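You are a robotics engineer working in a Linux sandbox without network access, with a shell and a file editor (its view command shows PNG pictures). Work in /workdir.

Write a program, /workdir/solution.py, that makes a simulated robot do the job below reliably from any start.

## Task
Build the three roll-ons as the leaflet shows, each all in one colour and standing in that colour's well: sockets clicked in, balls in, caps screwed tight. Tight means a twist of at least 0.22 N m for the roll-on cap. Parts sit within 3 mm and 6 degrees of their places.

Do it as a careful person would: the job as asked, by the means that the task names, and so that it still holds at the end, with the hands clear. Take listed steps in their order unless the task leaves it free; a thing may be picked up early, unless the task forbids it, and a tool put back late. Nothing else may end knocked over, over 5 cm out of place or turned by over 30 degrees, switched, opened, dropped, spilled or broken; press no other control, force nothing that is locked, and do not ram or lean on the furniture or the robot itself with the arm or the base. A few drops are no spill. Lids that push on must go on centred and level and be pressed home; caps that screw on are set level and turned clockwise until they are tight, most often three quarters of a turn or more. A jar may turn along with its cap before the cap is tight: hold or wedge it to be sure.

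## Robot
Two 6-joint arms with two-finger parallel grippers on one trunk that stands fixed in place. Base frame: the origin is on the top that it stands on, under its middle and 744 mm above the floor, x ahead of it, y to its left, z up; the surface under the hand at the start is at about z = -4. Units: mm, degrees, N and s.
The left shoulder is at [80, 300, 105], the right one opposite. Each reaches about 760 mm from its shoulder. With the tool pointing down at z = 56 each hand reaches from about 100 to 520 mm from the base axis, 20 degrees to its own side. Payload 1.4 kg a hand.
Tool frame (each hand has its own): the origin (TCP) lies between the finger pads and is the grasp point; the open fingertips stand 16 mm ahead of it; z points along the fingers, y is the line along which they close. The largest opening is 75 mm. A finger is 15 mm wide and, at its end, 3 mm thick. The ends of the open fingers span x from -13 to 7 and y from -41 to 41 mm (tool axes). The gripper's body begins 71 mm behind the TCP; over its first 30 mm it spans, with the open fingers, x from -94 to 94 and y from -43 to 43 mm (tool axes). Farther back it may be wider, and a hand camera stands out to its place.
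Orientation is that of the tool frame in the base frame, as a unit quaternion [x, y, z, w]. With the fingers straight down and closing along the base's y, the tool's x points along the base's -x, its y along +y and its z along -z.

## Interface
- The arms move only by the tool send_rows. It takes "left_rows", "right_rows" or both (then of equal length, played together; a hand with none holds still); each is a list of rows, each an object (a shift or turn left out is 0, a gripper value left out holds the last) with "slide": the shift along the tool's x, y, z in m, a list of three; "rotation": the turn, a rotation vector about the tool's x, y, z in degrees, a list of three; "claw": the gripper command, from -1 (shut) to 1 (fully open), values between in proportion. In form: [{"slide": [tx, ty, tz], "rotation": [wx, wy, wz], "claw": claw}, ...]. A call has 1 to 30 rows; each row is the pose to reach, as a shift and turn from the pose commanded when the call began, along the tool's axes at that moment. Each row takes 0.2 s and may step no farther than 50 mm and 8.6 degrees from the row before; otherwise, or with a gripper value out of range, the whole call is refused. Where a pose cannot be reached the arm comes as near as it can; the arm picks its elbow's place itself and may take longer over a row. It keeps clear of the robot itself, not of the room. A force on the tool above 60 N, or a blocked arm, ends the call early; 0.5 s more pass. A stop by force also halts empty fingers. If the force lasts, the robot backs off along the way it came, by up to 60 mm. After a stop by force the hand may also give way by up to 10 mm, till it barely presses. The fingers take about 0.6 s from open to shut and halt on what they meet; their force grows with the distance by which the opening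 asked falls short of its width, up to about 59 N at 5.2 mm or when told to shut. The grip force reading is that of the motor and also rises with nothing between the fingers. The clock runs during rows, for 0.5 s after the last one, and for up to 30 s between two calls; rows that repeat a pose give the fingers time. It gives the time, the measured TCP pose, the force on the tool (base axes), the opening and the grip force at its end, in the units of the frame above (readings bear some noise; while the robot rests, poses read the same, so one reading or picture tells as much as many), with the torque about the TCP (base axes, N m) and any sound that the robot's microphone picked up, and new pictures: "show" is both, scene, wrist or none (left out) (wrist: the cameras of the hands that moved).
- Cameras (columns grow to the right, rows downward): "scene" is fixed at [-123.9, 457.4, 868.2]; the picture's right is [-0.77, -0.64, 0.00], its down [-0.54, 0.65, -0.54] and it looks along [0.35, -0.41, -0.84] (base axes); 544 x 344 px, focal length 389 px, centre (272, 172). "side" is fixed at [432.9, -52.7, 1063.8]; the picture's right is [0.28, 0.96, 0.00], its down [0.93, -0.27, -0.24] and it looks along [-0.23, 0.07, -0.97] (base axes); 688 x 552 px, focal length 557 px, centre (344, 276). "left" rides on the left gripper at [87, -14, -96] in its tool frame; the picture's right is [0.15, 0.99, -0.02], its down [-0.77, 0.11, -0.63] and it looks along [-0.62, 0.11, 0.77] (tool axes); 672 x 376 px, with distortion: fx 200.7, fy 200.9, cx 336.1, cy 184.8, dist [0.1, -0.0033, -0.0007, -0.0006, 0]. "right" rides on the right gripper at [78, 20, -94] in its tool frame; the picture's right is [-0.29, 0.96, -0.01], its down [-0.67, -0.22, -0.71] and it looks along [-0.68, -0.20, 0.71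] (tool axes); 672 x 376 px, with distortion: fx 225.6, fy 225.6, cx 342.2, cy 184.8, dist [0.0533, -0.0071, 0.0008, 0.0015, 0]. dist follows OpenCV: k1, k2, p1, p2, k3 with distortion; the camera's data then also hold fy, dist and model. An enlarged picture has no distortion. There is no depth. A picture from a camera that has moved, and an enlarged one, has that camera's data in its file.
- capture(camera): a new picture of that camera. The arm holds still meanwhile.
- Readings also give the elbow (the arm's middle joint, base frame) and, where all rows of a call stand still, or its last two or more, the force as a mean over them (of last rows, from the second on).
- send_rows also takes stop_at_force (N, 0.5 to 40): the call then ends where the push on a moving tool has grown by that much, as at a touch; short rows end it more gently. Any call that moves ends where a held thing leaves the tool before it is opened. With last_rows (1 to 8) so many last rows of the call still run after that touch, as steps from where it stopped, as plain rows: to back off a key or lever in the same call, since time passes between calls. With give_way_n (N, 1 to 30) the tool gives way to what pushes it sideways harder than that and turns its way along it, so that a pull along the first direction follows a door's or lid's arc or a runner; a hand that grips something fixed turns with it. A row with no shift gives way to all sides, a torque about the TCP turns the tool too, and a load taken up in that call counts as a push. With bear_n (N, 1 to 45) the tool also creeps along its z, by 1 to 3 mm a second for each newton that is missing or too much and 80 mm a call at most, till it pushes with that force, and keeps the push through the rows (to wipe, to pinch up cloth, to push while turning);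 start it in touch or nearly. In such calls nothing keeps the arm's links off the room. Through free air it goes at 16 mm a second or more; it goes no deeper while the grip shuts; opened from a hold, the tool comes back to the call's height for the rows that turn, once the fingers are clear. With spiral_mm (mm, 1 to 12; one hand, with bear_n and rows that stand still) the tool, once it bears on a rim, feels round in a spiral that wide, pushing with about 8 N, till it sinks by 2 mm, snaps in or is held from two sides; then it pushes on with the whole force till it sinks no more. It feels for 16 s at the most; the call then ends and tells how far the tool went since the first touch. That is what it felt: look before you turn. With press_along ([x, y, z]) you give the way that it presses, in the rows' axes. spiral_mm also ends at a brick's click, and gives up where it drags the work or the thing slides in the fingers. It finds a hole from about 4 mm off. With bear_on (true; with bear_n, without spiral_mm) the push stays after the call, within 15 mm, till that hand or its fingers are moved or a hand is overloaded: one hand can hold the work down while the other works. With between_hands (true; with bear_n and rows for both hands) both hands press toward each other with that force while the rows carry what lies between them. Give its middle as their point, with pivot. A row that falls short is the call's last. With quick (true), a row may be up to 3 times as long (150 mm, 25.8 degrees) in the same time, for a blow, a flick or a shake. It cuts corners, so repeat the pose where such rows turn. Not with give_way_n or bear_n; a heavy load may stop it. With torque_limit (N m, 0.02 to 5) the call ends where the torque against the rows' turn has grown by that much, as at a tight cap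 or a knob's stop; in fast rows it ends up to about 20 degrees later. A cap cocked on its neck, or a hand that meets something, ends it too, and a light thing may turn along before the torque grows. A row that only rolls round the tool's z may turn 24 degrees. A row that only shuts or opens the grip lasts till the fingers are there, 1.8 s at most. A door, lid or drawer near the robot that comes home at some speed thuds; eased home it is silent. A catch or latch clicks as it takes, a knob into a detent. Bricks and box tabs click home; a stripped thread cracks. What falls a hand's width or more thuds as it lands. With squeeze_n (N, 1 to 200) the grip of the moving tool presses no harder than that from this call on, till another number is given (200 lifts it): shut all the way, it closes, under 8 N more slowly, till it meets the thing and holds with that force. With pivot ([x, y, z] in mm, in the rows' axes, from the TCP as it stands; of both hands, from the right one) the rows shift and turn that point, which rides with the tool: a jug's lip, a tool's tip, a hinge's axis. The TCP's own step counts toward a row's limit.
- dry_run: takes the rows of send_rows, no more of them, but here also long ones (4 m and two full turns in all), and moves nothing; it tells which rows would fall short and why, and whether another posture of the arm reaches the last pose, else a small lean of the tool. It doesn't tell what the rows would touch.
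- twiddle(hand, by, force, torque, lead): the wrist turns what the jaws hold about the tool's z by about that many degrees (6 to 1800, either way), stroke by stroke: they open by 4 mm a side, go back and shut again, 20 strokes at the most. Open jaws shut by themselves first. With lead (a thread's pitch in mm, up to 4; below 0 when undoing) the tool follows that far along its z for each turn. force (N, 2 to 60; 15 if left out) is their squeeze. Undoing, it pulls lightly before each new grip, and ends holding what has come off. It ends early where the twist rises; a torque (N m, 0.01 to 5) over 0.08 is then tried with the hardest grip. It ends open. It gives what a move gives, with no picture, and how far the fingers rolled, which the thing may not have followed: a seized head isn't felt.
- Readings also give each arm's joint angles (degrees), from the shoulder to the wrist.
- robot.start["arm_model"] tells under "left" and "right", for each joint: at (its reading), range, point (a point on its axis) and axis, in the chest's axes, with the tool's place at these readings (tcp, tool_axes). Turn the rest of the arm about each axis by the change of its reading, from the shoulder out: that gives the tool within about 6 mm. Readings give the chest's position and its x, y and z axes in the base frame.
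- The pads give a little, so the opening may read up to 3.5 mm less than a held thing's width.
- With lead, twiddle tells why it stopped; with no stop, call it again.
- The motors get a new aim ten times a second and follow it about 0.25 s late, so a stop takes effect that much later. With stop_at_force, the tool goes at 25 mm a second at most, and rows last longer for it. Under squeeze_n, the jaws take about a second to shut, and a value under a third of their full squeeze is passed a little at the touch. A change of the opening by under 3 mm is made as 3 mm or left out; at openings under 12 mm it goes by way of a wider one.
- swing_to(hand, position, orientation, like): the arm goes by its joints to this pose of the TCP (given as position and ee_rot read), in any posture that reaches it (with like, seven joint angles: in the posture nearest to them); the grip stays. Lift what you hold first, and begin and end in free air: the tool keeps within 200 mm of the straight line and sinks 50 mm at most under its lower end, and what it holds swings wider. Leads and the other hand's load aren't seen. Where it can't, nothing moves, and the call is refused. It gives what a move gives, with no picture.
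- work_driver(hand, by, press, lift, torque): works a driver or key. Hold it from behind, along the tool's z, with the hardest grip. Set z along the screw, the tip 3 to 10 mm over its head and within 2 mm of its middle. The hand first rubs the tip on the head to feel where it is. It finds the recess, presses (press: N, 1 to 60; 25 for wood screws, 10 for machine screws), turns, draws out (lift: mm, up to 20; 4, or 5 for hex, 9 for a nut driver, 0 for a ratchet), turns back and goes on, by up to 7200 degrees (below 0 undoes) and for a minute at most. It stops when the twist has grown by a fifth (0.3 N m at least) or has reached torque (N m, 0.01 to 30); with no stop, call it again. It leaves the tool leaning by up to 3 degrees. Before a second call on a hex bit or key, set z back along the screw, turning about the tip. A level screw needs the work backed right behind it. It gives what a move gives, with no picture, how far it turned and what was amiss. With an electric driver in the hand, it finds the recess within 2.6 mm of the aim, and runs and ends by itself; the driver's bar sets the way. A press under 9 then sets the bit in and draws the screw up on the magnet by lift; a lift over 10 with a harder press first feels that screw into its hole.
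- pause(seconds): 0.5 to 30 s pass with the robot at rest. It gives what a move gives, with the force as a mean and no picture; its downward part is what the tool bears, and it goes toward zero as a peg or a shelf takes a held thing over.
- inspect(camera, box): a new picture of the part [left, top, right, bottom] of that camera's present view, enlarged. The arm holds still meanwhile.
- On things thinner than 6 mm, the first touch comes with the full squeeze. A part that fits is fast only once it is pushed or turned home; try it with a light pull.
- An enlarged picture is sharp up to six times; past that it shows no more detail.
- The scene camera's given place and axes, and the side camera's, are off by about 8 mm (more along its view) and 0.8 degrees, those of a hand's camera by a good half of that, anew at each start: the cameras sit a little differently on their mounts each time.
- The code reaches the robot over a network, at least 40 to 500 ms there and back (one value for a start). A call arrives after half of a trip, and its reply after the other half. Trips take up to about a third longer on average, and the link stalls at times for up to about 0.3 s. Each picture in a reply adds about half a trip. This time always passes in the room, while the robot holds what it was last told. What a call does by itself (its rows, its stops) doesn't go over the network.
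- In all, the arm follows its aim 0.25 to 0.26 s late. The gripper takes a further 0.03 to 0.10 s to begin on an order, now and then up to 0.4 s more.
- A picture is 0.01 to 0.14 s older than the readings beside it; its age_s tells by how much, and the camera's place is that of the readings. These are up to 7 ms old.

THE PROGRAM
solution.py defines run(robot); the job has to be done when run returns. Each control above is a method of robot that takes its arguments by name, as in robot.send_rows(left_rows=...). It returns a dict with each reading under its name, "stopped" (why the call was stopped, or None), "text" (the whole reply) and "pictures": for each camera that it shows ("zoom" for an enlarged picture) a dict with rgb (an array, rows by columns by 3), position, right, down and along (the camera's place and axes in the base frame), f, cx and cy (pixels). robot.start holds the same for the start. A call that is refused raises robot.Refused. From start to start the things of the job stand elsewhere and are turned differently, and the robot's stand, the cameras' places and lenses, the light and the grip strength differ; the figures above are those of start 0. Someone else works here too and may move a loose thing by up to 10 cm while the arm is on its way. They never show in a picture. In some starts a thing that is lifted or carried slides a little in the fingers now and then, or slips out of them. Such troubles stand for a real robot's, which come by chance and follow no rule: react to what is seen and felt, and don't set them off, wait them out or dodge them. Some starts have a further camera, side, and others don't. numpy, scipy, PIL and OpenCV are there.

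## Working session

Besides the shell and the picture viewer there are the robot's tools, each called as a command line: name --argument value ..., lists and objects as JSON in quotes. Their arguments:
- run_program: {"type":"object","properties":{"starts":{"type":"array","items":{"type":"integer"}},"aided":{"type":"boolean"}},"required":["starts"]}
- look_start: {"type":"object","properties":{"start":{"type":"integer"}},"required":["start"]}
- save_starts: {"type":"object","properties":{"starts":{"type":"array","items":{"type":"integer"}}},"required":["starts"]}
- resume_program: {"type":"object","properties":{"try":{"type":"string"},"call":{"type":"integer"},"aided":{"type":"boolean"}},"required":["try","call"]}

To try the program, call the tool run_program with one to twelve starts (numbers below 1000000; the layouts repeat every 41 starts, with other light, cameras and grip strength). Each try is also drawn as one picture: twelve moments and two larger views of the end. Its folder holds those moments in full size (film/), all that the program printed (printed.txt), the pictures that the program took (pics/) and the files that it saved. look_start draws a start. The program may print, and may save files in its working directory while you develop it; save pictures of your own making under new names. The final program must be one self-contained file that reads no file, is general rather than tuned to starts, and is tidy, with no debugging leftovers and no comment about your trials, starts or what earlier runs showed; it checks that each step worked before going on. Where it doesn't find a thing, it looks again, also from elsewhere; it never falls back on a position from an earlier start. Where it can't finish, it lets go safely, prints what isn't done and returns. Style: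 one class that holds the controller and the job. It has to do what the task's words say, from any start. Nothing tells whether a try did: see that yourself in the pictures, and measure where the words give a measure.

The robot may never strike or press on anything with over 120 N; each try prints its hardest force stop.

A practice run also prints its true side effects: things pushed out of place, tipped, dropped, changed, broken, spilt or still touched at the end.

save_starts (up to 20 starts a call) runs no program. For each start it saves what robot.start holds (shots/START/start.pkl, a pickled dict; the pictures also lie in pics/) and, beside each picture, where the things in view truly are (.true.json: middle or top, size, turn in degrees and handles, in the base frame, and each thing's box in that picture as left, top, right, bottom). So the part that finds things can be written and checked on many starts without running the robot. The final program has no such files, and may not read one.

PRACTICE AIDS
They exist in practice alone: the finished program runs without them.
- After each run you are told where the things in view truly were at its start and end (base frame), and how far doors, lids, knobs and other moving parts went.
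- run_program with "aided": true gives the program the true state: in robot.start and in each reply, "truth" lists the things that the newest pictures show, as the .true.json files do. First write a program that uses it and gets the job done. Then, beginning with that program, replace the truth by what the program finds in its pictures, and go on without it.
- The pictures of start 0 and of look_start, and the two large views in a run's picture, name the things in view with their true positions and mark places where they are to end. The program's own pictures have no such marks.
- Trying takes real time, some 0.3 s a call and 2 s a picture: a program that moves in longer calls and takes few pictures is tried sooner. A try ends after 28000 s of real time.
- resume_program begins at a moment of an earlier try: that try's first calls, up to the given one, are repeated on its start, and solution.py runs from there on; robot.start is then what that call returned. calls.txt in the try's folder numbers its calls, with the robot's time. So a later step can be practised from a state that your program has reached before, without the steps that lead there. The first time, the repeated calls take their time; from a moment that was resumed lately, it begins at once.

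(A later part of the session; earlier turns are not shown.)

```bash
        axes = np.array([self.where(p)[:3, 2] for p in parts])[:, None]
        radii, halves = self.size * np.array(
            [(54 if p.kind == "well" else RADIUS[p.kind], HEIGHT[p.kind] / 2) for p in parts]).T

        def room(points):
            off = points - middles
            along = (off * axes).sum(2)
            side = np.sqrt(np.maximum((off * off).sum(2) - along ** 2, 0)) - radii[:, None]
            over = np.abs(along) - halves[:, None]
            gap = np.where((side > 0) & (over > 0), np.hypot(side, over), np.maximum(side, over))
            least = min(gap.min(), points[:, 2].min() - self.table - TRAY_FLOOR)
            if self.leaflet is not None:
                least = min(least, carry(inv(self.leaflet), points)[:, 2].min())
            return least
        return room

    def grasp_pose(self, arm, kind, frame, lean, roll):
        """The tool's pose that grips a part of this kind standing at a frame."""
        point = carry(frame, UP * FITS[kind].grip * self.size)
        attitude = self.attitude(arm, point, lean, roll)
        return pose(attitude, point - attitude @ (-1, 0, FITS[kind].ahead))

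    def width(self, part):
        return 2 * RADIUS[part.kind] * self.size

    def best_roll(self, arm, part, frame, lean, opening, rise, room):
        """The (merit, roll) of the best way to grip a part at a frame, with a rise above it."""
        body, best = self.hand_points(arm, opening), (-np.inf, 0.0)
        for roll in np.arange(-105, 106, 15) * DEG:
            tool = self.grasp_pose(arm, part.kind, frame, lean, roll)
            qs = [self.solve(arm, raised(tool, height), 3 * DEG, 1) for height in (0, rise)]
            if qs[0] is None or qs[1] is None:
                continue
            gap = min(room(carry(raised(tool, height), body)) for height in (0, 12, 30))
            ease = min(self.leeway(arm, qs[0]) / DEG, 15) / 5 + min(qs[1][2] / DEG, 55) / 8
            if gap > 0:
                best = max(best, (min(gap, 8) + min(gap, 16) + ease - 2 * abs(roll), roll))
        return best

    def plan(self, part, target):
        """Chooses the arm, the lean of the grip and the rolls for taking and for setting a part."""
        fit, plans = FITS[part.kind], []
        there, rise = self.seat(part.kind, target)[0], (fit.mouth - fit.seat) * self.size + 6
        rooms = self.obstacles(part), self.obstacles(part, *self.stack(self.bottle_under(target)))
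        for arm in self.arms:
            for lean in np.array([0, 8, 16, 24, 32, 40, 48]) * DEG:
                set_down = self.best_roll(arm, part, there, lean, self.width(part) + 12, rise,
                                          rooms[1])
                if set_down[0] == -np.inf:
                    continue
                for first in (0, 15 * DEG, 30 * DEG) if part.kind == "ball" else (lean,):
                    take = self.best_roll(arm, part, self.where(part), first,
                                          self.width(part) + 18, 30, rooms[0])
                    plans.append(Record(merit=take[0] + set_down[0] - 7 * (lean + first), arm=arm,
                                        take=(first, take[1]), set_down=(lean, set_down[1])))
        plans = [plan for plan in plans if plan.merit > -np.inf]
        if not plans:
            raise RuntimeError("no arm reaches both places")
        return max(plans, key=lambda plan: plan.merit)

    def bottle_under(self, target):
        return target.on if target.kind == "socket" else self.part("bottle", target.colour)

    # ---- Handling ----

    def take(self, arm, part, lean, roll):
        """Grips a part and lifts it."""
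        def grasp():
            return self.grasp_pose(arm, part.kind, self.where(part), lean, roll)
        fit, expected = FITS[part.kind], self.middle(part)
        clear = (HEIGHT[part.kind] - fit.grip) * self.size + 28
        self.park(self.other(arm))
        self.travel(arm, self.solve_near(arm, raised(grasp(), clear)), self.width(part) + 18)
        for subjects in ((), (part,)):
            self.look(arm, *subjects)
            if not part.seen:
                self.refind(part)
                raise RuntimeError("it was not at its place")
            if norm(self.middle(part) - expected) > 8:
                raise RuntimeError("it has been moved")
            if not subjects:
                self.settle(arm, raised(grasp(), clear - 8), 2.5, 2)
                self.follow(arm, self.line(arm, grasp()))
        self.settle(arm, grasp(), 1.0)
        if norm((grasp() - self.where(arm))[:3, 3]) > 4:
            raise RuntimeError("the fingers did not get round it")
        local = inv(self.where(arm)) @ self.where(part)
        self.grip(arm, 0, squeeze_n=fit.squeeze)
        if not -6 < arm.opening - self.width(part) < 3:
            self.grip(arm, self.width(part) + 18)
            raise RuntimeError("the grip missed it")
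        local[1, 3] -= carry(local, UP * fit.grip * self.size)[1]
        self.put(part, arm, self.where(arm) @ local, (1.5, 1.5, 1.5), 3)
        self.follow(arm, self.line(arm, raised(self.where(arm), 25)))
        self.check_hold(arm, part)

    def check_hold(self, arm, part, *subjects):
        """Sees how a part now sits in the fingers, together with other subjects."""
        if arm.opening < self.width(part) - 9:
            raise RuntimeError("it slipped out")
        self.look(arm, part, *subjects)

    def fitting_pose(self, arm, part, target, height, like):
        """The tool's pose, turned about like the given one, with its part a height over its seat."""
        local = inv(self.where(arm)) @ self.where(part)
        seat = self.seat(part.kind, target)[0]
        attitude, point = like[:3, :3], UP * RADIUS["ball"] * self.size
        if part.kind != "ball":
            attitude = turn_between(attitude @ local[:3, 2], UP) @ attitude
        return pose(attitude, seat[:3, 3] + point + UP * height - attitude @ carry(local, point))

    def offset(self, part, target):
        """Where a part's foot is from its seat, and its tilt."""
        frame, seat = self.where(part), self.seat(part.kind, target)[0]
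        if part.kind == "ball":
            return self.middle(part) - seat[:3, 3] - UP * RADIUS["ball"] * self.size, 0.0
        return frame[:3, 3] - seat[:3, 3], np.arccos(min(frame[2, 2], 1))

    def line_up(self, arm, part, target, lean, roll):
        """Brings the held part just over the part that takes it."""
        fit, well = FITS[part.kind], self.part("well", target.colour)
        mouth, expected = (fit.mouth - fit.seat) * self.size, self.middle(well)
        like = self.grasp_pose(arm, part.kind, self.seat(part.kind, target)[0], lean, roll)
        self.travel(arm, self.solve_near(arm, self.fitting_pose(arm, part, target, mouth + 16, like)))
        self.doubt(part.at, (1.5, 0.2, 1.5, DEG, 3 * DEG, DEG))
        for attempt in range(5):
            self.check_hold(arm, part, *self.stack(well))
            if not well.seen:
                self.refind(well)
            if norm(self.middle(well) - expected) > 10:
                raise RuntimeError("the holder has been moved")
            off, tilt = self.offset(part, target)
            if attempt and norm(off[:2]) < 0.6 + 0.15 * attempt and tilt < 1.5 * DEG:
                break
            goal = self.fitting_pose(arm, part, target, mouth + 4, like)
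            self.follow(arm, self.line(arm, goal))
            self.settle(arm, goal, 0.5)
        return like

    def push(self, arm, point, force, torque=(0, 0, 0)):
        """The joint offsets by which the tool exerts a force at a point, and a torque."""
        _, axes, points = self.forward(arm, arm.q)
        return (np.cross(axes, point - points) @ force / 1000 + axes @ torque) / STIFFNESS

    def lower(self, arm, part, target, like, height):
        self.follow(arm, self.line(arm, self.fitting_pose(arm, part, target, height, like), 3),
                    free=False)
        return self.offset(part, target)[0][2]

    def let_go(self, arm, part, on):
        """Opens the fingers, lifts them clear and looks at where the part is left."""
        self.relax(arm)
        frame = self.where(part)
        self.grip(arm, self.width(part) + 12)
        self.put(part, on, frame, (1.5, 1.5, 5), 2)
        self.follow(arm, self.line(arm, raised(self.where(arm), 45)))
        self.look(arm, part, on)

E
cat > e_run.py <<'E'

def run(robot):
    RollOnJob(robot).run()
E
cat > dev.py <<'E'

import pickle, time, traceback, re, copy
np.set_printoptions(precision=1,suppress=True,linewidth=220)
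class Spy:
    def __init__(s,robot): s.r=robot;s.start=robot.start;s.Refused=robot.Refused;s.n=0;s.t=0;s.truth=robot.start.get('truth');s.pic=None;s.out=[];s.calls=[]
    def __getattr__(s,name):
        def call(**k):
            r=getattr(s.r,name)(**k);s.n+=1;s.t=r.get('t',s.t)
            if r.get('pictures'):
                s.truth=r.get('truth');p=dict(list(r['pictures'].values())[0]);p['rgb']=cv2.imencode('.png',p['rgb'])[1];s.pic=p
            else:
                x=' | '.join(l for l in r['text'].split('\n') if not re.match(r'(t:|left_|right_|chest|head pan|left joints allow|right joints allow)',l))
                if x: s.out.append(f'#{s.n} {s.t} TEXT {x}')
            return r
        return call
class Dev(RollOnJob):
    def __init__(s,robot):
        super().__init__(Spy(robot));s.snaps=[];s.t0=time.time();s.moves=[]
    def say(s,*a): s.robot.out.append(f'#{s.robot.n} {s.robot.t} '+re.sub(' +',' ',' '.join(str(x) for x in a)))
    def dump(s): 
        d={k:v for k,v in s.__dict__.items() if k not in('robot','snaps','t0','moves','heard','views')}
        for a in s.arms: a.view=Record(**{k:v for k,v in vars(a.view).items() if k in('pose','lens','warp','focal','corner')})
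        return pickle.dumps(d)
    def mark(s,tag): s.snaps.append(dict(k='mark',n=s.robot.n,tag=tag,state=s.dump()));s.say('MARK',tag,'real',int(time.time()-s.t0),'cpu',int(time.process_time()))
    def nm(s,p): return p.colour[0]+p.kind[:2]
    def look(s,arm,*sub):
        st=s.dump();t=time.process_time();was={p.number:(p.on,s.middle(p) if p in s.placed() else None) for p in s.parts}
        v=super().look(arm,*sub)
        s.snaps.append(dict(k='look',n=s.robot.n,state=st,arm=arm.name,sub=[p.number for p in sub],pic=s.robot.pic,truth=s.robot.truth,after=s.state.copy()))
        def d(p):
            if was[p.number][1] is None: return '+'
            m=norm(s.middle(p)-was[p.number][1]);return '(%.0f)'%m if m>2 else ''
        s.say('look',arm.name[0],'f%d'%v.focal,' '.join(s.nm(p)+d(p) for p in s.parts if p.seen),'| unseen',[s.nm(p) for p in sub if not p.seen],'rest',s.state[arm.rest_at[:3]],'s%.3f'%s.size,'%.1fs'%(time.process_time()-t))
        return v
    def plan(s,part,*a,**k):
        p=super().plan(part,*a,**k)
        if p: s.say('plan',s.nm(part),p.arm.name,'%.1f'%p.merit,np.array(p.take)/DEG,np.array(p.set_down)/DEG)
        return p
    def offset(s,part,target):
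        o=super().offset(part,target);a=part.on if part.on in s.arms else None
        s.say('  off',s.nm(part),o[0],'tilt %.1f'%(o[1]/DEG),*(('F',a.force,'w',a.opening) if a else ()));return o
    def follow(s,arm,path,*a,**k):
        q0=arm.q.copy();super().follow(arm,path,*a,**k)
        s.moves.append(dict(n=s.robot.n,arm=arm.name,q0=q0,goal=path[-1],q=arm.q.copy(),aim=arm.aim_q.copy(),way=arm.way.copy(),free=k.get('free',True),err=(s.forward(arm,arm.q)[0]-s.forward(arm,path[-1])[0])[:3,3]))
    def report(s):
        for a in s.arms:
            sd=np.sqrt(np.diag(s.cover));s.say(a.name,'base',s.state[a.base_at[:3]],s.state[a.base_at[3:5]]/DEG,'off',s.state[a.joints_at[0]]/DEG,'play*10',s.state[a.joints_at[3]]/DEG*10,'mount',s.state[a.mount_at[:3]],'+-',sd[a.mount_at[:3]],'drag*10',a.drag/DEG*10)
        s.say('table %.1f size %.3f'%(s.table,s.size),*[f'{s.nm(p)}{s.middle(p).round().astype(int)}' for p in s.placed()])
    def true(s,part):
        n={'bottle':'roll-on bottle','socket':'ball socket','cap':'roll-on cap','ball':'roller ball','well':'marble holder'}[part.kind];m=s.middle(part)
        c=[t for t in s.robot.truth or [] if t['name']==n]
        if c:
            t=min(c,key=lambda t:norm(t['centre']-m));return (s.nm(part),t['centre'],t['yaw'],t['tilt'])
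def run(robot):
    job=Dev(robot)
    try: main(job)
    except Exception: job.say(traceback.format_exc()[-900:])
    finally:
        job.mark('end')
        open('out.txt','w').write('\n'.join(job.robot.out)+'\n');pickle.dump((job.snaps,job.moves),open('log.pkl','wb'))
E
cat > m1.py <<'E'
def main(s):
    s.survey();s.report();s.mark('surveyed')
    for c in COLOURS:
        part,target=s.part('bottle',c),s.part('well',c)
        p=s.plan(part,target);a=p.arm
        s.take(a,part,*p.take);s.say('w',a.opening,s.width(part),s.true(part))
        like=s.line_up(a,part,target,*p.set_down);s.say(s.true(part))
        s.lower(a,part,target,like,-2)
        s.let_go(a,part,target);s.offset(part,target);s.say(s.true(part))
        s.mark(c)
    s.report()
E
cat > ../mk.sh <<'E'
#!/bin/bash
cd /workdir/src; cat a_head.py b_arm.py c_see.py d_job.py e_run.py > ../core.py
if [ -n "$1" ]; then cat ../core.py dev.py $1 > ../solution.py; else cp ../core.py ../solution.py; fi
cat ../core.py dev.py > ../devcore.py
cd ..; python3 -m py_compile solution.py
E
chmod +x ../mk.sh; ../mk.sh m1.py; cd ..; cat > t0.py <<'E'
from common import *; import devcore as C, time,sys
from devcore import *
class Fake:
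    Refused=KeyError
    def __init__(s,i): s.start=load(i)
    def capture(s,camera): return dict(pictures={camera:s.start['pictures'][camera]},text='')
for i in range(int(sys.argv[1]),int(sys.argv[2])):
    j=Dev(Fake(i));j.robot.out=[]
    if i==0:
        for a in j.arms:
            q=np.array([30,20,70,50,110,40])*DEG;print(j.backward(a,j.forward(a,q)[0])/DEG)
    for a in j.arms: j.look(a)
    j.robot.truth=truth(i)
    print(i,'size %.2f'%j.size,[(j.nm(p),int(norm(j.middle(p)-j.true(p)[1]))) for p in j.placed()],[l.split()[-1] for l in j.robot.out])
E
python3 t0.py 0 14
```

```text
/dev/vda        252G  1.7G   80G   3% /
[ 30.  20.  70.  50. 110.  40.]
[ 30.  20.  70.  50. 110.  40.]
0 size 0.77 [('pbo', 22), ('gbo', 508), ('bbo', 25), ('pca', 35), ('bca', 24)] ['0.9s', '0.8s']
1 size 0.79 [('pwe', 70), ('pbo', 14), ('bbo', 19), ('wba', 14), ('pca', 12), ('gca', 15), ('bca', 19)] ['1.0s', '0.7s']
2 size 0.91 [('pwe', 97), ('gwe', 28), ('pbo', 30), ('gbo', 16), ('bbo', 27), ('wba', 21), ('wba', 30), ('pca', 22), ('gca', 21), ('bca', 15)] ['0.8s', '0.9s']
3 size 0.82 [('gwe', 19), ('bwe', 84), ('pbo', 10), ('gbo', 10), ('bbo', 2), ('pca', 4), ('gca', 3), ('bca', 5)] ['1.0s', '0.8s']
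4 size 0.74 [('pbo', 18), ('gbo', 19), ('gso', 376), ('bso', 402), ('pca', 26), ('gca', 19)] ['0.9s', '0.8s']
5 size 0.68 [('pbo', 25), ('bbo', 76), ('pca', 27)] ['0.7s', '0.7s']
6 size 0.85 [('pbo', 14), ('gbo', 8), ('gca', 10), ('bca', 12)] ['0.7s', '0.8s']
7 size 0.86 [('pbo', 3), ('gbo', 10), ('bbo', 11), ('pca', 7), ('bca', 6)] ['1.0s', '0.7s']
8 size 0.88 [('pbo', 18), ('gbo', 23), ('bbo', 22), ('pso', 494), ('pca', 22), ('gca', 19), ('bca', 18)] ['0.8s', '0.7s']
9 size 0.78 [('bwe', 110), ('pbo', 25), ('gbo', 15), ('pso', 26), ('gso', 21), ('pca', 31), ('gca', 19), ('bca', 20)] ['1.2s', '0.5s']
10 size 0.83 [('bwe', 99), ('pbo', 21), ('gbo', 16), ('bbo', 16), ('bso', 21), ('wba', 20), ('pca', 17), ('gca', 15), ('bca', 21)] ['0.8s', '0.7s']
11 size 0.81 [('pwe', 100), ('gwe', 27), ('bwe', 89), ('pbo', 16), ('pso', 23), ('gso', 16), ('pca', 15), ('gca', 20), ('bca', 11)] ['1.1s', '0.8s']
12 size 0.81 [('pwe', 80), ('pbo', 67), ('gbo', 10), ('bbo', 12), ('gca', 21), ('bca', 14)] ['0.8s', '0.6s']
13 size 0.83 [('pbo', 7), ('gbo', 12), ('bbo', 6), ('gca', 18), ('bca', 6)] ['0.7s', '0.8s']
```

```bash
cd /workdir && ls && wc -l src/* && cat mk.sh && cat src/a_head.py
```

```text
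__pycache__
ba0.py
common.py
core.py
devcore.py
e1.py
e2.py
e3.py
e4.py
exp_base.py
kin.py
km0.py
mk.sh
pics
runs
shots
solution.py
src
start0
t0.py
tmp
vis0.py
  153 src/a_head.py
  361 src/b_arm.py
  337 src/c_see.py
  217 src/d_job.py
   60 src/dev.py
    3 src/e_run.py
   11 src/m1.py
 1142 total
#!/bin/bash
cd /workdir/src; cat a_head.py b_arm.py c_see.py d_job.py e_run.py > ../core.py
if [ -n "$1" ]; then cat ../core.py dev.py $1 > ../solution.py; else cp ../core.py ../solution.py; fi
cat ../core.py dev.py > ../devcore.py
cd ..; python3 -m py_compile solution.py
"""Builds three roll-ons in the leaflet's order: bottles, sockets, balls, caps.

The hand cameras match the parts' outlines to their known shapes. One Kalman filter holds the
parts' places, their common size and each arm's error, so every picture also calibrates the arm.
The arms are driven joint by joint, with offsets for friction and for the force that is wanted.
Lengths are in mm, angles in radians, forces in N and torques in N m.
"""
from types import SimpleNamespace as Record

import cv2
import numpy as np
from numpy.linalg import inv, norm
from scipy.spatial.transform import Rotation

DEG = np.pi / 180
UP = np.array([0.0, 0.0, 1.0])
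JOINTS = [0, 1, 3, 4, 5, 6]
STIFFNESS = np.array([80.0, 80.0, 80.0, 10.0, 10.0, 10.0])
DRAG = np.array([0.25, 0.7, 0.6, 0.5, 0.35, 0.45]) * DEG
COLOURS = ("pink", "green", "blue")
TRAY_FLOOR = 4.3

# Half sections at size 1: radius, height, and whether the face up to the next corner is coloured.
SHAPES = {
    "well": np.array([(39, 26.9, 0), (33.95, 26.9, 1), (33.95, 28.9, 1), (25.8, 28.9, 1),
                      (23.8, 26.9, 1), (23.8, 8.3, 0), (0, 8.3, 0)]),
    "bottle": np.array([(0, 0, 1), (22.4, 0, 1), (23.2, 0.8, 1), (23.2, 26.1, 0), (23.2, 49.6, 1),
                        (23.2, 53.15, 1), (20.65, 56.85, 1), (20.65, 69.15, 1), (20.4, 69.4, 1),
                        (0, 69.4, 1)]),
    "socket": np.array([(11.7, 0, 1), (16.4, 0, 1), (16.85, 0.45, 1), (16.85, 8, 1), (20.5, 8, 1),
                        (20.5, 24.55, 1), (20.05, 25, 1), (17.6, 25, 1), (17.6, 16, 1),
                        (11.7, 3, 1), (11.7, 0, 1), (11.8, 0, 1)]),
    "ball": np.array([(17 * np.sin(a), 17 - 17 * np.cos(a), 1) for a in np.linspace(0, np.pi, 17)]),
    "cap": np.array([(0, 0, 1), (24.8, 0, 1), (24.8, 32, 1), (23.7, 32.5, 1), (23.7, 38.8, 1),
                     (19.5, 44.5, 1), (11, 47.4, 1), (0, 48, 1)]),
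}
RADIUS = {kind: shape[shape[:, 2] > 0, 0].max() for kind, shape in SHAPES.items()}
HEIGHT = {kind: shape[:, 1].max() for kind, shape in SHAPES.items()}

# For each part: what takes it, the height of its foot there when home and when it is just clear,
# the height at which it is gripped, how far ahead of the TCP that is, and the squeeze.
FITS = {
    "bottle": Record(on="well", seat=8.3, mouth=28.9, grip=43.0, ahead=4.0, squeeze=30),
    "socket": Record(on="bottle", seat=61.4, mouth=69.4, grip=19.0, ahead=9.0, squeeze=45),
    "ball": Record(on="socket", seat=5.0, mouth=25.0, grip=17.0, ahead=8.0, squeeze=20),
    "cap": Record(on="bottle", seat=56.0, mouth=101.0, grip=29.0, ahead=4.0, squeeze=30),
}


def unit(v):
    return v / np.maximum(norm(v, axis=-1, keepdims=True), 1e-12)


def turn(vector):
    return cv2.Rodrigues(np.array(vector, float))[0]


def turn_vector(matrix):
    return Rotation.from_matrix(matrix).as_rotvec()


def turn_between(a, b):
    """The smallest turn that takes the unit vector a to b."""
    axis = np.cross(a, b)
    return turn(unit(axis) * np.arctan2(norm(axis), a @ b))


def pose(rotation=np.eye(3), place=(0, 0, 0)):
    out = np.eye(4)
    out[:3, :3], out[:3, 3] = rotation, place
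    return out


def raised(frame, height):
    return pose(place=UP * height) @ frame


def carry(frame, points):
    return np.asarray(points) @ frame[:3, :3].T + frame[:3, 3]


def screws(axes, points):
    """Columns of (shift at the origin, turn) for unit turns about the given lines."""
    return np.vstack([np.cross(points, axes).T, axes.T])


def revolve(section, angles):
    radius, height = np.transpose(section)
    return np.c_[radius * np.cos(angles), radius * np.sin(angles), height + 0 * angles]


def outline(shape, eye, step):
    """Points, tangents and outward directions where a shape's colour ends, seen from eye."""
    edges = np.diff(shape[:, :2], axis=0)
    along = unit(edges)
    normal = np.c_[along[:, 1], -along[:, 0]]
    off, bearing = max(np.hypot(eye[0], eye[1]), 1e-6), np.arctan2(eye[1], eye[0])
    found = []
    for j, (radius, height, coloured) in enumerate(shape[:-1]):
        count = int(round(norm(edges[j]) / step))
        if coloured and count and normal[j, 0] > 1e-3:
            limb = (radius - normal[j, 1] * (eye[2] - height) / normal[j, 0]) / off
            if abs(limb) < 1:
                section = shape[j, :2] + np.outer((np.arange(count) + 0.5) / count, edges[j])
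                for side in (-1, 1):
                    angles = np.full(count, bearing + side * np.arccos(limb))
                    found.append([revolve(v, angles) for v in (section, along[j], normal[j])])
        if j == 0:
            continue
        angles = np.arange(0, 2 * np.pi, step / radius)
        before, after = (n[0] * (off * np.cos(angles - bearing) - radius) + n[1] * (eye[2] - height)
                         > 0 for n in normal[j - 1:j + 1])
        if coloured != shape[j - 1, 2]:
            angles, outward = angles[before & after], -along[j - 1] if coloured else along[j]
        elif coloured and along[j - 1] @ normal[j] > 0:
            angles, outward = angles[before != after], normal[j - 1] + normal[j]
        else:
            continue
        found.append([revolve(shape[j, :2], angles), revolve((1, 0), angles + np.pi / 2),
                      revolve(outward, angles)])
    return [np.vstack(column) for column in zip(*found)]


def first_hit(shape, eye, rays):
    """For each ray, the distance to a shape and whether the face that it meets is coloured."""
    (r0, z0, coloured), (r1, z1, _) = shape[:-1].T[:, :, None], shape[1:].T[:, :, None]
    z1 = np.where(z1 == z0, z0 + 0.02, z1)
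    slope = (r1 - r0) / (z1 - z0)
    radius = r0 + slope * (eye[2] - z0)
    a = (rays[:, :2] ** 2).sum(1) - (slope * rays[:, 2]) ** 2
    b = rays[:, :2] @ eye[:2] - radius * slope * rays[:, 2]
    with np.errstate(all="ignore"):
        root = np.sqrt(b * b - a * (eye[:2] @ eye[:2] - radius ** 2))
        far = np.array([-b - root, -b + root]) / a
        height = eye[2] + far * rays[:, 2]
        far = np.where((far > 0) & ((height - z0) * (height - z1) <= 0), far, np.inf).min(0)
    return far.min(0), coloured[far.argmin(0), 0] > 0


def hand_blocks(opening):
    """The fingers and the gripper's body as blocks of eight corners in the tool frame."""
    levels = [(16, -6, 5, 3), (0, -19, 7, 8), (-20, -38, 8, 15), (-44, -68, 9, 25),
              (-55, -94, 10, 27), (-71, -94, 10, 27)]
    blocks = []
    for side in (-1, 1):
        rings = [[(x, side * (opening / 2 + y), z) for x in (back, front) for y in (0, thick)]
                 for z, back, front, thick in levels]
        blocks += [a + b for a, b in zip(rings, rings[1:])]
    for xs, half, zs in (((-94, 10), 46, (-62, -100)), ((-78, -12), 33, (-100, -170))):
        blocks.append([(x, y, z) for z in zs for x in xs for y in (-half, half)])
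    return np.array(blocks, float)
```

```bash
cd /workdir && cat src/b_arm.py
```

```text
class RollOnJob:
    """Controller and job. A step that goes wrong raises RuntimeError and is tried again."""

    def __init__(self, robot):
        self.robot = robot
        self.state, self.cover = np.zeros(0), np.zeros((0, 0))
        self.size_at = self.unknowns([0.07], [0.94])[0]
        self.table_at = self.unknowns([6.0], [-4.0])[0]
        self.arms = [self.make_arm(name) for name in ("left", "right")]
        self.parts = [self.make_part(kind, "white" if kind == "ball" else colour)
                      for kind in SHAPES for colour in COLOURS]
        self.leaflet = None
        self.heard = ""
        self.read(robot.start)
        for arm in self.arms:
            arm.aim = self.forward(arm, arm.q)[0]
            arm.view = self.make_view(robot.start["pictures"][arm.name])
            arm.mount = inv(arm.aim) @ arm.view.pose
            tool, moves = self.frame(arm)
            rows = moves[:3] + np.cross(moves[3:].T, tool[:3, 3]).T
            self.state, self.cover = self.weigh(self.state, rows / 5, np.zeros(3))

    # ---- What is known about the arms and the parts ----

    def unknowns(self, spreads, values=0.0):
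        """Adds unknowns to the filter and returns their indices."""
        count, new = len(self.state), len(spreads)
        self.state = np.r_[self.state, np.zeros(new) + values]
        self.cover = np.diag(np.r_[np.diag(self.cover), np.square(spreads)])
        return count + np.arange(new)

    def forget(self, at, spreads, values=0.0):
        self.state[at] = values
        self.cover[at, :] = self.cover[:, at] = 0
        self.doubt(at, spreads)

    def doubt(self, at, spreads):
        self.cover[at, at] += np.square(spreads)

    def weigh(self, prior, rows, errors):
        """One step of the iterated filter, for errors and their rows in units of their noise."""
        weight = rows.T @ rows
        cover = np.linalg.solve(np.eye(len(prior)) + self.cover @ weight, self.cover)
        cover = (cover + cover.T) / 2
        return prior + cover @ (weight @ (self.state - prior) - rows.T @ errors), cover

    @property
    def size(self):
        return self.state[self.size_at]

    @property
    def table(self):
        return self.state[self.table_at]

    def make_arm(self, name):
        model, chest = self.robot.start["arm_model"][name], self.robot.start["chest position"]
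        axes = Rotation.from_matrix(np.transpose(model["tool_axes"])).as_matrix()
        arm = Record(name=name, zero=np.array(model["at"])[JOINTS] * DEG,
                     limits=np.array(model["range"])[JOINTS].T * DEG,
                     points=np.array(model["point"])[JOINTS] + chest,
                     axes=unit(np.array(model["axis"])[JOINTS]),
                     tool=pose(axes, np.add(model["tcp"], chest)),
                     bias=np.zeros(6), drag=DRAG.copy(), way=np.zeros(6), play=np.zeros(6))
        square = np.array([0, 20, 80, 80, 90, 0]) * DEG
        arm.tool, arm.axes, arm.points = self.forward(arm, square)
        arm.zero = square
        arm.side = np.sign(arm.points[0, 1])
        arm.base_at = self.unknowns([15, 15, 8, 0.8 * DEG, 0.8 * DEG, 0])
        # Each joint's error: constant, by weight, by angle and by the side of its play.
        arm.joints_at = self.unknowns(DEG * np.r_[0.6, 1, 1, 4, 3, 4, 0, 0.2, 0.3, 0.5, 0.5, 0.3,
                                                  [0.4] * 6, [0.12] * 6]).reshape(4, 6)
        arm.rest_at = self.unknowns([0] * 6)
        arm.mount_at = self.unknowns([4, 4, 7] + [0.5 * DEG] * 3)
        return arm

    def make_part(self, kind, colour):
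        """A part is on nothing (not found), on "table", on an arm or on another part."""
        return Record(kind=kind, colour=colour, number=len(self.state), on=None, lie=np.eye(3),
                      seen=False, at=self.unknowns([0] * 6))

    def part(self, kind, colour):
        return next(p for p in self.parts if p.kind == kind and p.colour == colour)

    def held(self, arm):
        return next((p for p in self.parts if p.on is arm), None)

    def stack(self, part):
        """A part and all that sits on it."""
        return [part] + [q for p in self.parts if p.on is part for q in self.stack(p)]

    def shifted(self, frame, moves, at):
        """A frame moved by six of the unknowns, and how it moves with all of them."""
        out = frame @ pose(turn(self.state[at[3:]]), self.state[at[:3]])
        moves[:3, at[:3]] += frame[:3, :3]
        moves[:, at[3:]] += screws(frame[:3, :3].T, out[:3, 3])
        return out, moves

    def frame(self, thing, q=None):
        """The true pose of a tool or a part, and how it moves with the unknowns."""
        if thing not in self.arms:
            frame, moves = self.shifted(*self.seat(thing.kind, thing.on), thing.at)
            return frame @ pose(thing.lie), moves
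        q = thing.q if q is None else q
        tool, axes, points = self.forward(thing, q)
        middles = np.array([points[0], (points[1] + points[2]) / 2, (points[2] + points[3]) / 2,
                            points[4], points[5], carry(tool, (-40, 0, -100))])
        weights = np.triu(np.tile([0, 14, 10, 4.5, 4, 7], (6, 1))) / 1000
        levers = weights @ middles - weights.sum(1)[:, None] * points
        causes = np.array([np.ones(6), np.cross(levers, axes)[:, 2], q - thing.zero, thing.play])
        base, moves = self.shifted(pose(place=points[0]), np.zeros((6, len(self.state))),
                                   thing.base_at)
        base = base @ pose(place=-points[0])
        tool, axes, points = self.forward(thing, q + (causes * self.state[thing.joints_at]).sum(0))
        moves[:, thing.joints_at] = screws(axes @ base[:3, :3].T,
                                           carry(base, points))[:, None] * causes
        return self.shifted(base @ tool, moves, thing.rest_at)

    def seat(self, kind, on):
        """The pose from which a part's place counts, and how it moves with the unknowns."""
        if on in self.arms:
            return self.frame(on)
        if on == "table":
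            moves = np.zeros((6, len(self.state)))
            moves[2, self.table_at] = 1
            return pose(place=UP * self.table), moves
        frame, moves = self.frame(on)
        moves[:3, self.size_at] += frame[:3, 2] * FITS[kind].seat
        return frame @ pose(place=UP * FITS[kind].seat * self.size), moves

    def camera(self, arm):
        tool, moves = self.frame(arm)
        return self.shifted(tool @ arm.mount, moves, arm.mount_at)

    def where(self, thing, q=None):
        return self.frame(thing, q)[0]

    def middle(self, part):
        return carry(self.where(part), UP * HEIGHT[part.kind] * self.size / 2)

    def put(self, part, on, frame, spreads, tilt):
        """Notes that a part is now on something else, at about the given pose."""
        if part.kind == "ball":
            centre = UP * RADIUS["ball"] * self.size
            frame, tilt = pose(place=carry(frame, centre) - centre), 0
        local = inv(self.seat(part.kind, on)[0]) @ frame
        part.on, part.lie = on, local[:3, :3]
        self.forget(part.at, np.r_[spreads, [tilt * DEG] * 3], np.r_[local[:3, 3], 0, 0, 0])

    # ---- Kinematics ----

    @staticmethod
    def forward(arm, q):
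        """The tool's pose and the joints' axes and points, as the motors have them."""
        chain, axes, points = np.eye(4), [], []
        for axis, point, angle in zip(arm.axes, arm.points, q - arm.zero):
            axes.append(chain[:3, :3] @ axis)
            points.append(carry(chain, point))
            rotation = turn(axis * angle)
            chain = chain @ pose(rotation, point - rotation @ point)
        return chain @ arm.tool, np.array(axes), np.array(points)

    @staticmethod
    def backward(arm, goal):
        """The joint angles for a pose as the motors have it, or None if it is too far."""
        wrist = np.r_[arm.points[5, :2], arm.points[4, 2]]
        motion = goal @ inv(arm.tool)
        x, y, z = carry(motion, wrist) - arm.points[0]
        swing = np.arctan2(y, x)
        rest = turn(-swing * UP) @ motion[:3, :3]
        pitch, roll = np.arctan2(rest[0, 2], rest[2, 2]), np.arctan2(rest[1, 0], rest[1, 1])
        base, shoulder, elbow, fourth, wrist = (p[2] + 1j * p[0] for p in (*arm.points[:4], wrist))
        span = base + z + 1j * np.hypot(x, y) - (wrist - fourth) * np.exp(1j * pitch) - shoulder
        upper, fore = elbow - shoulder, fourth - elbow
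        bend = (abs(span) ** 2 - abs(upper) ** 2 - abs(fore) ** 2) / (2 * abs(upper * fore))
        if abs(bend) > 0.95:
            return None
        third = np.arccos(bend) - np.angle(fore / upper)
        second = np.angle(span / (upper + fore * np.exp(1j * third)))
        angles = [swing, second, third, pitch - second - third,
                  -np.arcsin(np.clip(rest[1, 2], -1, 1)), roll]
        return arm.zero + np.sign(arm.axes.sum(1)) * angles

    def solve(self, arm, goal, margin=1.5 * DEG, rounds=3):
        """The joint readings at which the tool truly has a pose, or None."""
        aim = goal
        q = self.backward(arm, aim)
        for _ in range(rounds):
            if q is not None:
                aim = aim @ inv(self.where(arm, q)) @ goal
                q = self.backward(arm, aim)
        if q is None or self.leeway(arm, q) < margin:
            return None
        return q

    @staticmethod
    def leeway(arm, q):
        """How far the joints are from their ends and the wrist from its dead point."""
        return min((q - arm.limits[0]).min(), (arm.limits[1] - q).min(),
                   72 * DEG - abs(q[4] - 90 * DEG))

    @staticmethod
    def bearing(arm, point):
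        return np.arctan2(point[1] - arm.points[0, 1], point[0] - arm.points[0, 0])

    def attitude(self, arm, point, lean, roll):
        """Fingers down, leant away from the arm's base, then turned about the vertical."""
        heading = turn(UP * (self.bearing(arm, point) + roll))
        return heading @ turn((0, -lean, 0)) @ np.diag([-1.0, 1.0, -1.0])

    def solve_near(self, arm, goal):
        """Like solve, but the tool leans outward and draws in as far as the reach demands."""
        heading = turn(UP * self.bearing(arm, goal[:3, 3]))
        for step in range(60):
            lean = turn(-heading[:, 1] * min(step, 25) * 2 * DEG)
            place = goal[:3, 3] - heading[:, 0] * max(step - 10, 0) * 4
            q = self.solve(arm, pose(lean @ goal[:3, :3], place), rounds=2)
            if q is not None:
                return q
        raise RuntimeError("a pose is out of reach")

    # ---- Moving ----

    def read(self, reply):
        self.heard += reply["text"]
        for arm in self.arms:
            q = np.array(reply[arm.name + "_joint angles"])[JOINTS] * DEG
            tool, axes, points = self.forward(arm, q)
            rows = np.cross(axes, tool[:3, 3] - points).T
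            arm.q = q + rows.T @ np.linalg.solve(rows @ rows.T + 200 ** 2 * np.eye(3),
                                                 reply[arm.name + "_position"] - tool[:3, 3])
            arm.opening = reply[arm.name + "_grip_width"]
            arm.force = np.array(reply[arm.name + "_ft_force"])
            arm.torque = np.array(reply[arm.name + "_torque"])

    def anchor(self, arm):
        """Sets the commanded pose, from which all rows count, to where the tool is."""
        arm.aim_q = np.clip(arm.q, arm.limits[0] + DEG, arm.limits[1] - DEG)
        arm.aim = self.forward(arm, arm.aim_q)[0]
        try:
            self.read(self.robot.swing_to(
                hand=arm.name, position=arm.aim[:3, 3].tolist(),
                orientation=Rotation.from_matrix(arm.aim[:3, :3]).as_quat().tolist(),
                like=np.insert(arm.q / DEG, 2, 0).tolist()))
        except self.robot.Refused:
            pass

    def divide(self, arm, path, step, angle):
        """The joint path after its first entry, in pieces of at most step and angle."""
        tools, out = [self.forward(arm, q)[0] for q in path], []
        for a, b, here, there in zip(path, path[1:], tools, tools[1:]):
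            motion = inv(here) @ there
            count = max(norm(motion[:3, 3]) / step, norm(turn_vector(motion[:3, :3])) / angle,
                        np.abs(b - a).max() / (1.3 * angle))
            out += list(np.linspace(a, b, int(count) + 2)[1:])
        return out

    def command(self, arm, aims, opening=None, **options):
        """Sends the motors through the given joint aims."""
        aims = [np.clip(q, arm.limits[0] + 0.5 * DEG, arm.limits[1] - 0.5 * DEG) for q in aims]
        aims = self.divide(arm, [arm.aim_q] + aims, 42, 7.5 * DEG)
        grip = {} if opening is None else {"claw": float(np.clip(opening / 37.5 - 1, -1, 1))}
        for first in range(0, len(aims), 30):
            rows, origin = [], inv(arm.aim)
            for q in aims[first:first + 30]:
                motion = origin @ self.forward(arm, q)[0]
                rows.append({"slide": (motion[:3, 3] / 1000).tolist(),
                             "rotation": (turn_vector(motion[:3, :3]) / DEG).tolist(), **grip})
            reply = self.robot.send_rows(**{arm.name + "_rows": rows}, **options)
            self.read(reply)
            arm.aim_q, arm.aim = q, self.forward(arm, q)[0]
            if reply["stopped"] or "out of reach" in reply["text"]:
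                self.anchor(arm)
                raise RuntimeError(reply["stopped"] or "the arm fell short")

    def follow(self, arm, path, step=32, free=True, extra=0.0):
        """Moves along a joint path, leading each joint by its friction, which free moves teach."""
        start = last = arm.q
        aims = []
        for q in self.divide(arm, [start] + list(path), step, 6 * DEG):
            arm.way = np.clip(arm.way + (q - last) / (0.05 * DEG), -1, 1)
            aims.append(q + arm.bias + arm.way * arm.drag + extra)
            last = q
        self.command(arm, aims + aims[-1:])
        far = np.abs(last - start) > 2 * DEG
        arm.play = np.where(far, arm.way, np.clip(arm.play + (arm.q - start) / (0.2 * DEG), -1, 1))
        if free:
            short = np.clip(last - arm.q, -DEG, DEG)
            if far.any():
                arm.bias += 0.8 * short
                arm.drag += 0.1 * arm.way * short + 0.1 * (DRAG - arm.drag)
            else:
                arm.bias += 0.4 * short
                arm.drag += 0.4 * arm.way * short
            arm.bias = np.clip(arm.bias, -2.5 * DEG, 2.5 * DEG)
            arm.drag = np.clip(arm.drag, 0.3 * DRAG, 2.2 * DRAG)

    def line(self, arm, goal, piece=10):
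        """The joint path that takes the tool straight to a pose."""
        here = self.where(arm)
        shift, swing = goal[:3, 3] - here[:3, 3], turn_vector(goal[:3, :3] @ here[:3, :3].T)
        return [self.solve_near(arm, pose(turn(swing * t) @ here[:3, :3], here[:3, 3] + shift * t))
                for t in np.linspace(0, 1, int(norm(shift) / piece) + 2)[1:]]

    def settle(self, arm, goal, within, tries=5):
        """Corrects the tool's pose till it is near enough; says whether it is."""
        for left in range(tries, -1, -1):
            here = self.where(arm)
            off = norm((goal[:3, 3] - here[:3, 3]) * (1, 1, 0.5))
            if off < within and norm(turn_vector(goal[:3, :3] @ here[:3, :3].T)) < DEG:
                return True
            if left:
                self.follow(arm, self.line(arm, goal))
        return False

    def grip(self, arm, opening, **options):
        self.command(arm, [arm.aim_q] * 2, opening, **options)

    def relax(self, arm):
        """Lets the arm stop pushing on whatever it touches."""
        arm.way = np.zeros(6)
        self.command(arm, list(np.linspace(arm.aim_q, arm.q + arm.bias, 4)[1:]))

    def climb(self, arm, q, floor):
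        """The joint path from q straight up till the hand and its load are above a height."""
        tool, body, path = self.where(arm, q), self.hand_points(arm, 75, self.held(arm)), [q]
        for height in range(12, 240, 12):
            if carry(self.where(arm, path[-1]), body)[:, 2].min() >= floor:
                break
            path.append(self.solve_near(arm, raised(tool, height)))
        return path[:-1:2] + path[-1:]

    def travel(self, arm, q, opening=None):
        """Goes up, across above all the parts, and down to the joint angles q."""
        tops = [self.middle(p)[2] + HEIGHT[p.kind] * self.size / 2
                for p in self.parts if p.on and p.on not in self.arms]
        floor = max(tops + [self.table + 78]) + 14
        body = self.hand_points(arm, 75, self.held(arm))
        for more in (0, 10, 20, 40):
            out, back = self.climb(arm, arm.q, floor + more), self.climb(arm, q, floor + more)
            if all(carry(self.where(arm, between), body)[:, 2].min() > floor - 4
                   for between in np.linspace(out[-1], back[-1], 9)):
                break
        if opening is not None and abs(opening - arm.opening) > 3:
            if len(out) > 1:
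                self.follow(arm, out[1:])
            out = []
            self.grip(arm, opening)
        self.follow(arm, out[1:] + back[::-1])

    def park(self, arm):
        """Draws an arm back and turns it away from the holder."""
        wells = [self.middle(p) for p in self.parts if p.kind == "well" and p.on]
        away = max([arm.side * self.bearing(arm, well) + 45 * DEG for well in wells] + [0])
        q = self.lookout(arm, arm.side * away, 160)
        if np.abs(q - arm.q).max() > 8 * DEG:
            self.travel(arm, q)

    def lookout(self, arm, bearing, distance, lean=0.0, roll=0.0, height=155):
        place = np.r_[arm.points[0, :2], self.table] + turn(UP * bearing) @ (distance, 0, height)
        return self.solve_near(arm, pose(self.attitude(arm, place, lean, roll), place))
```

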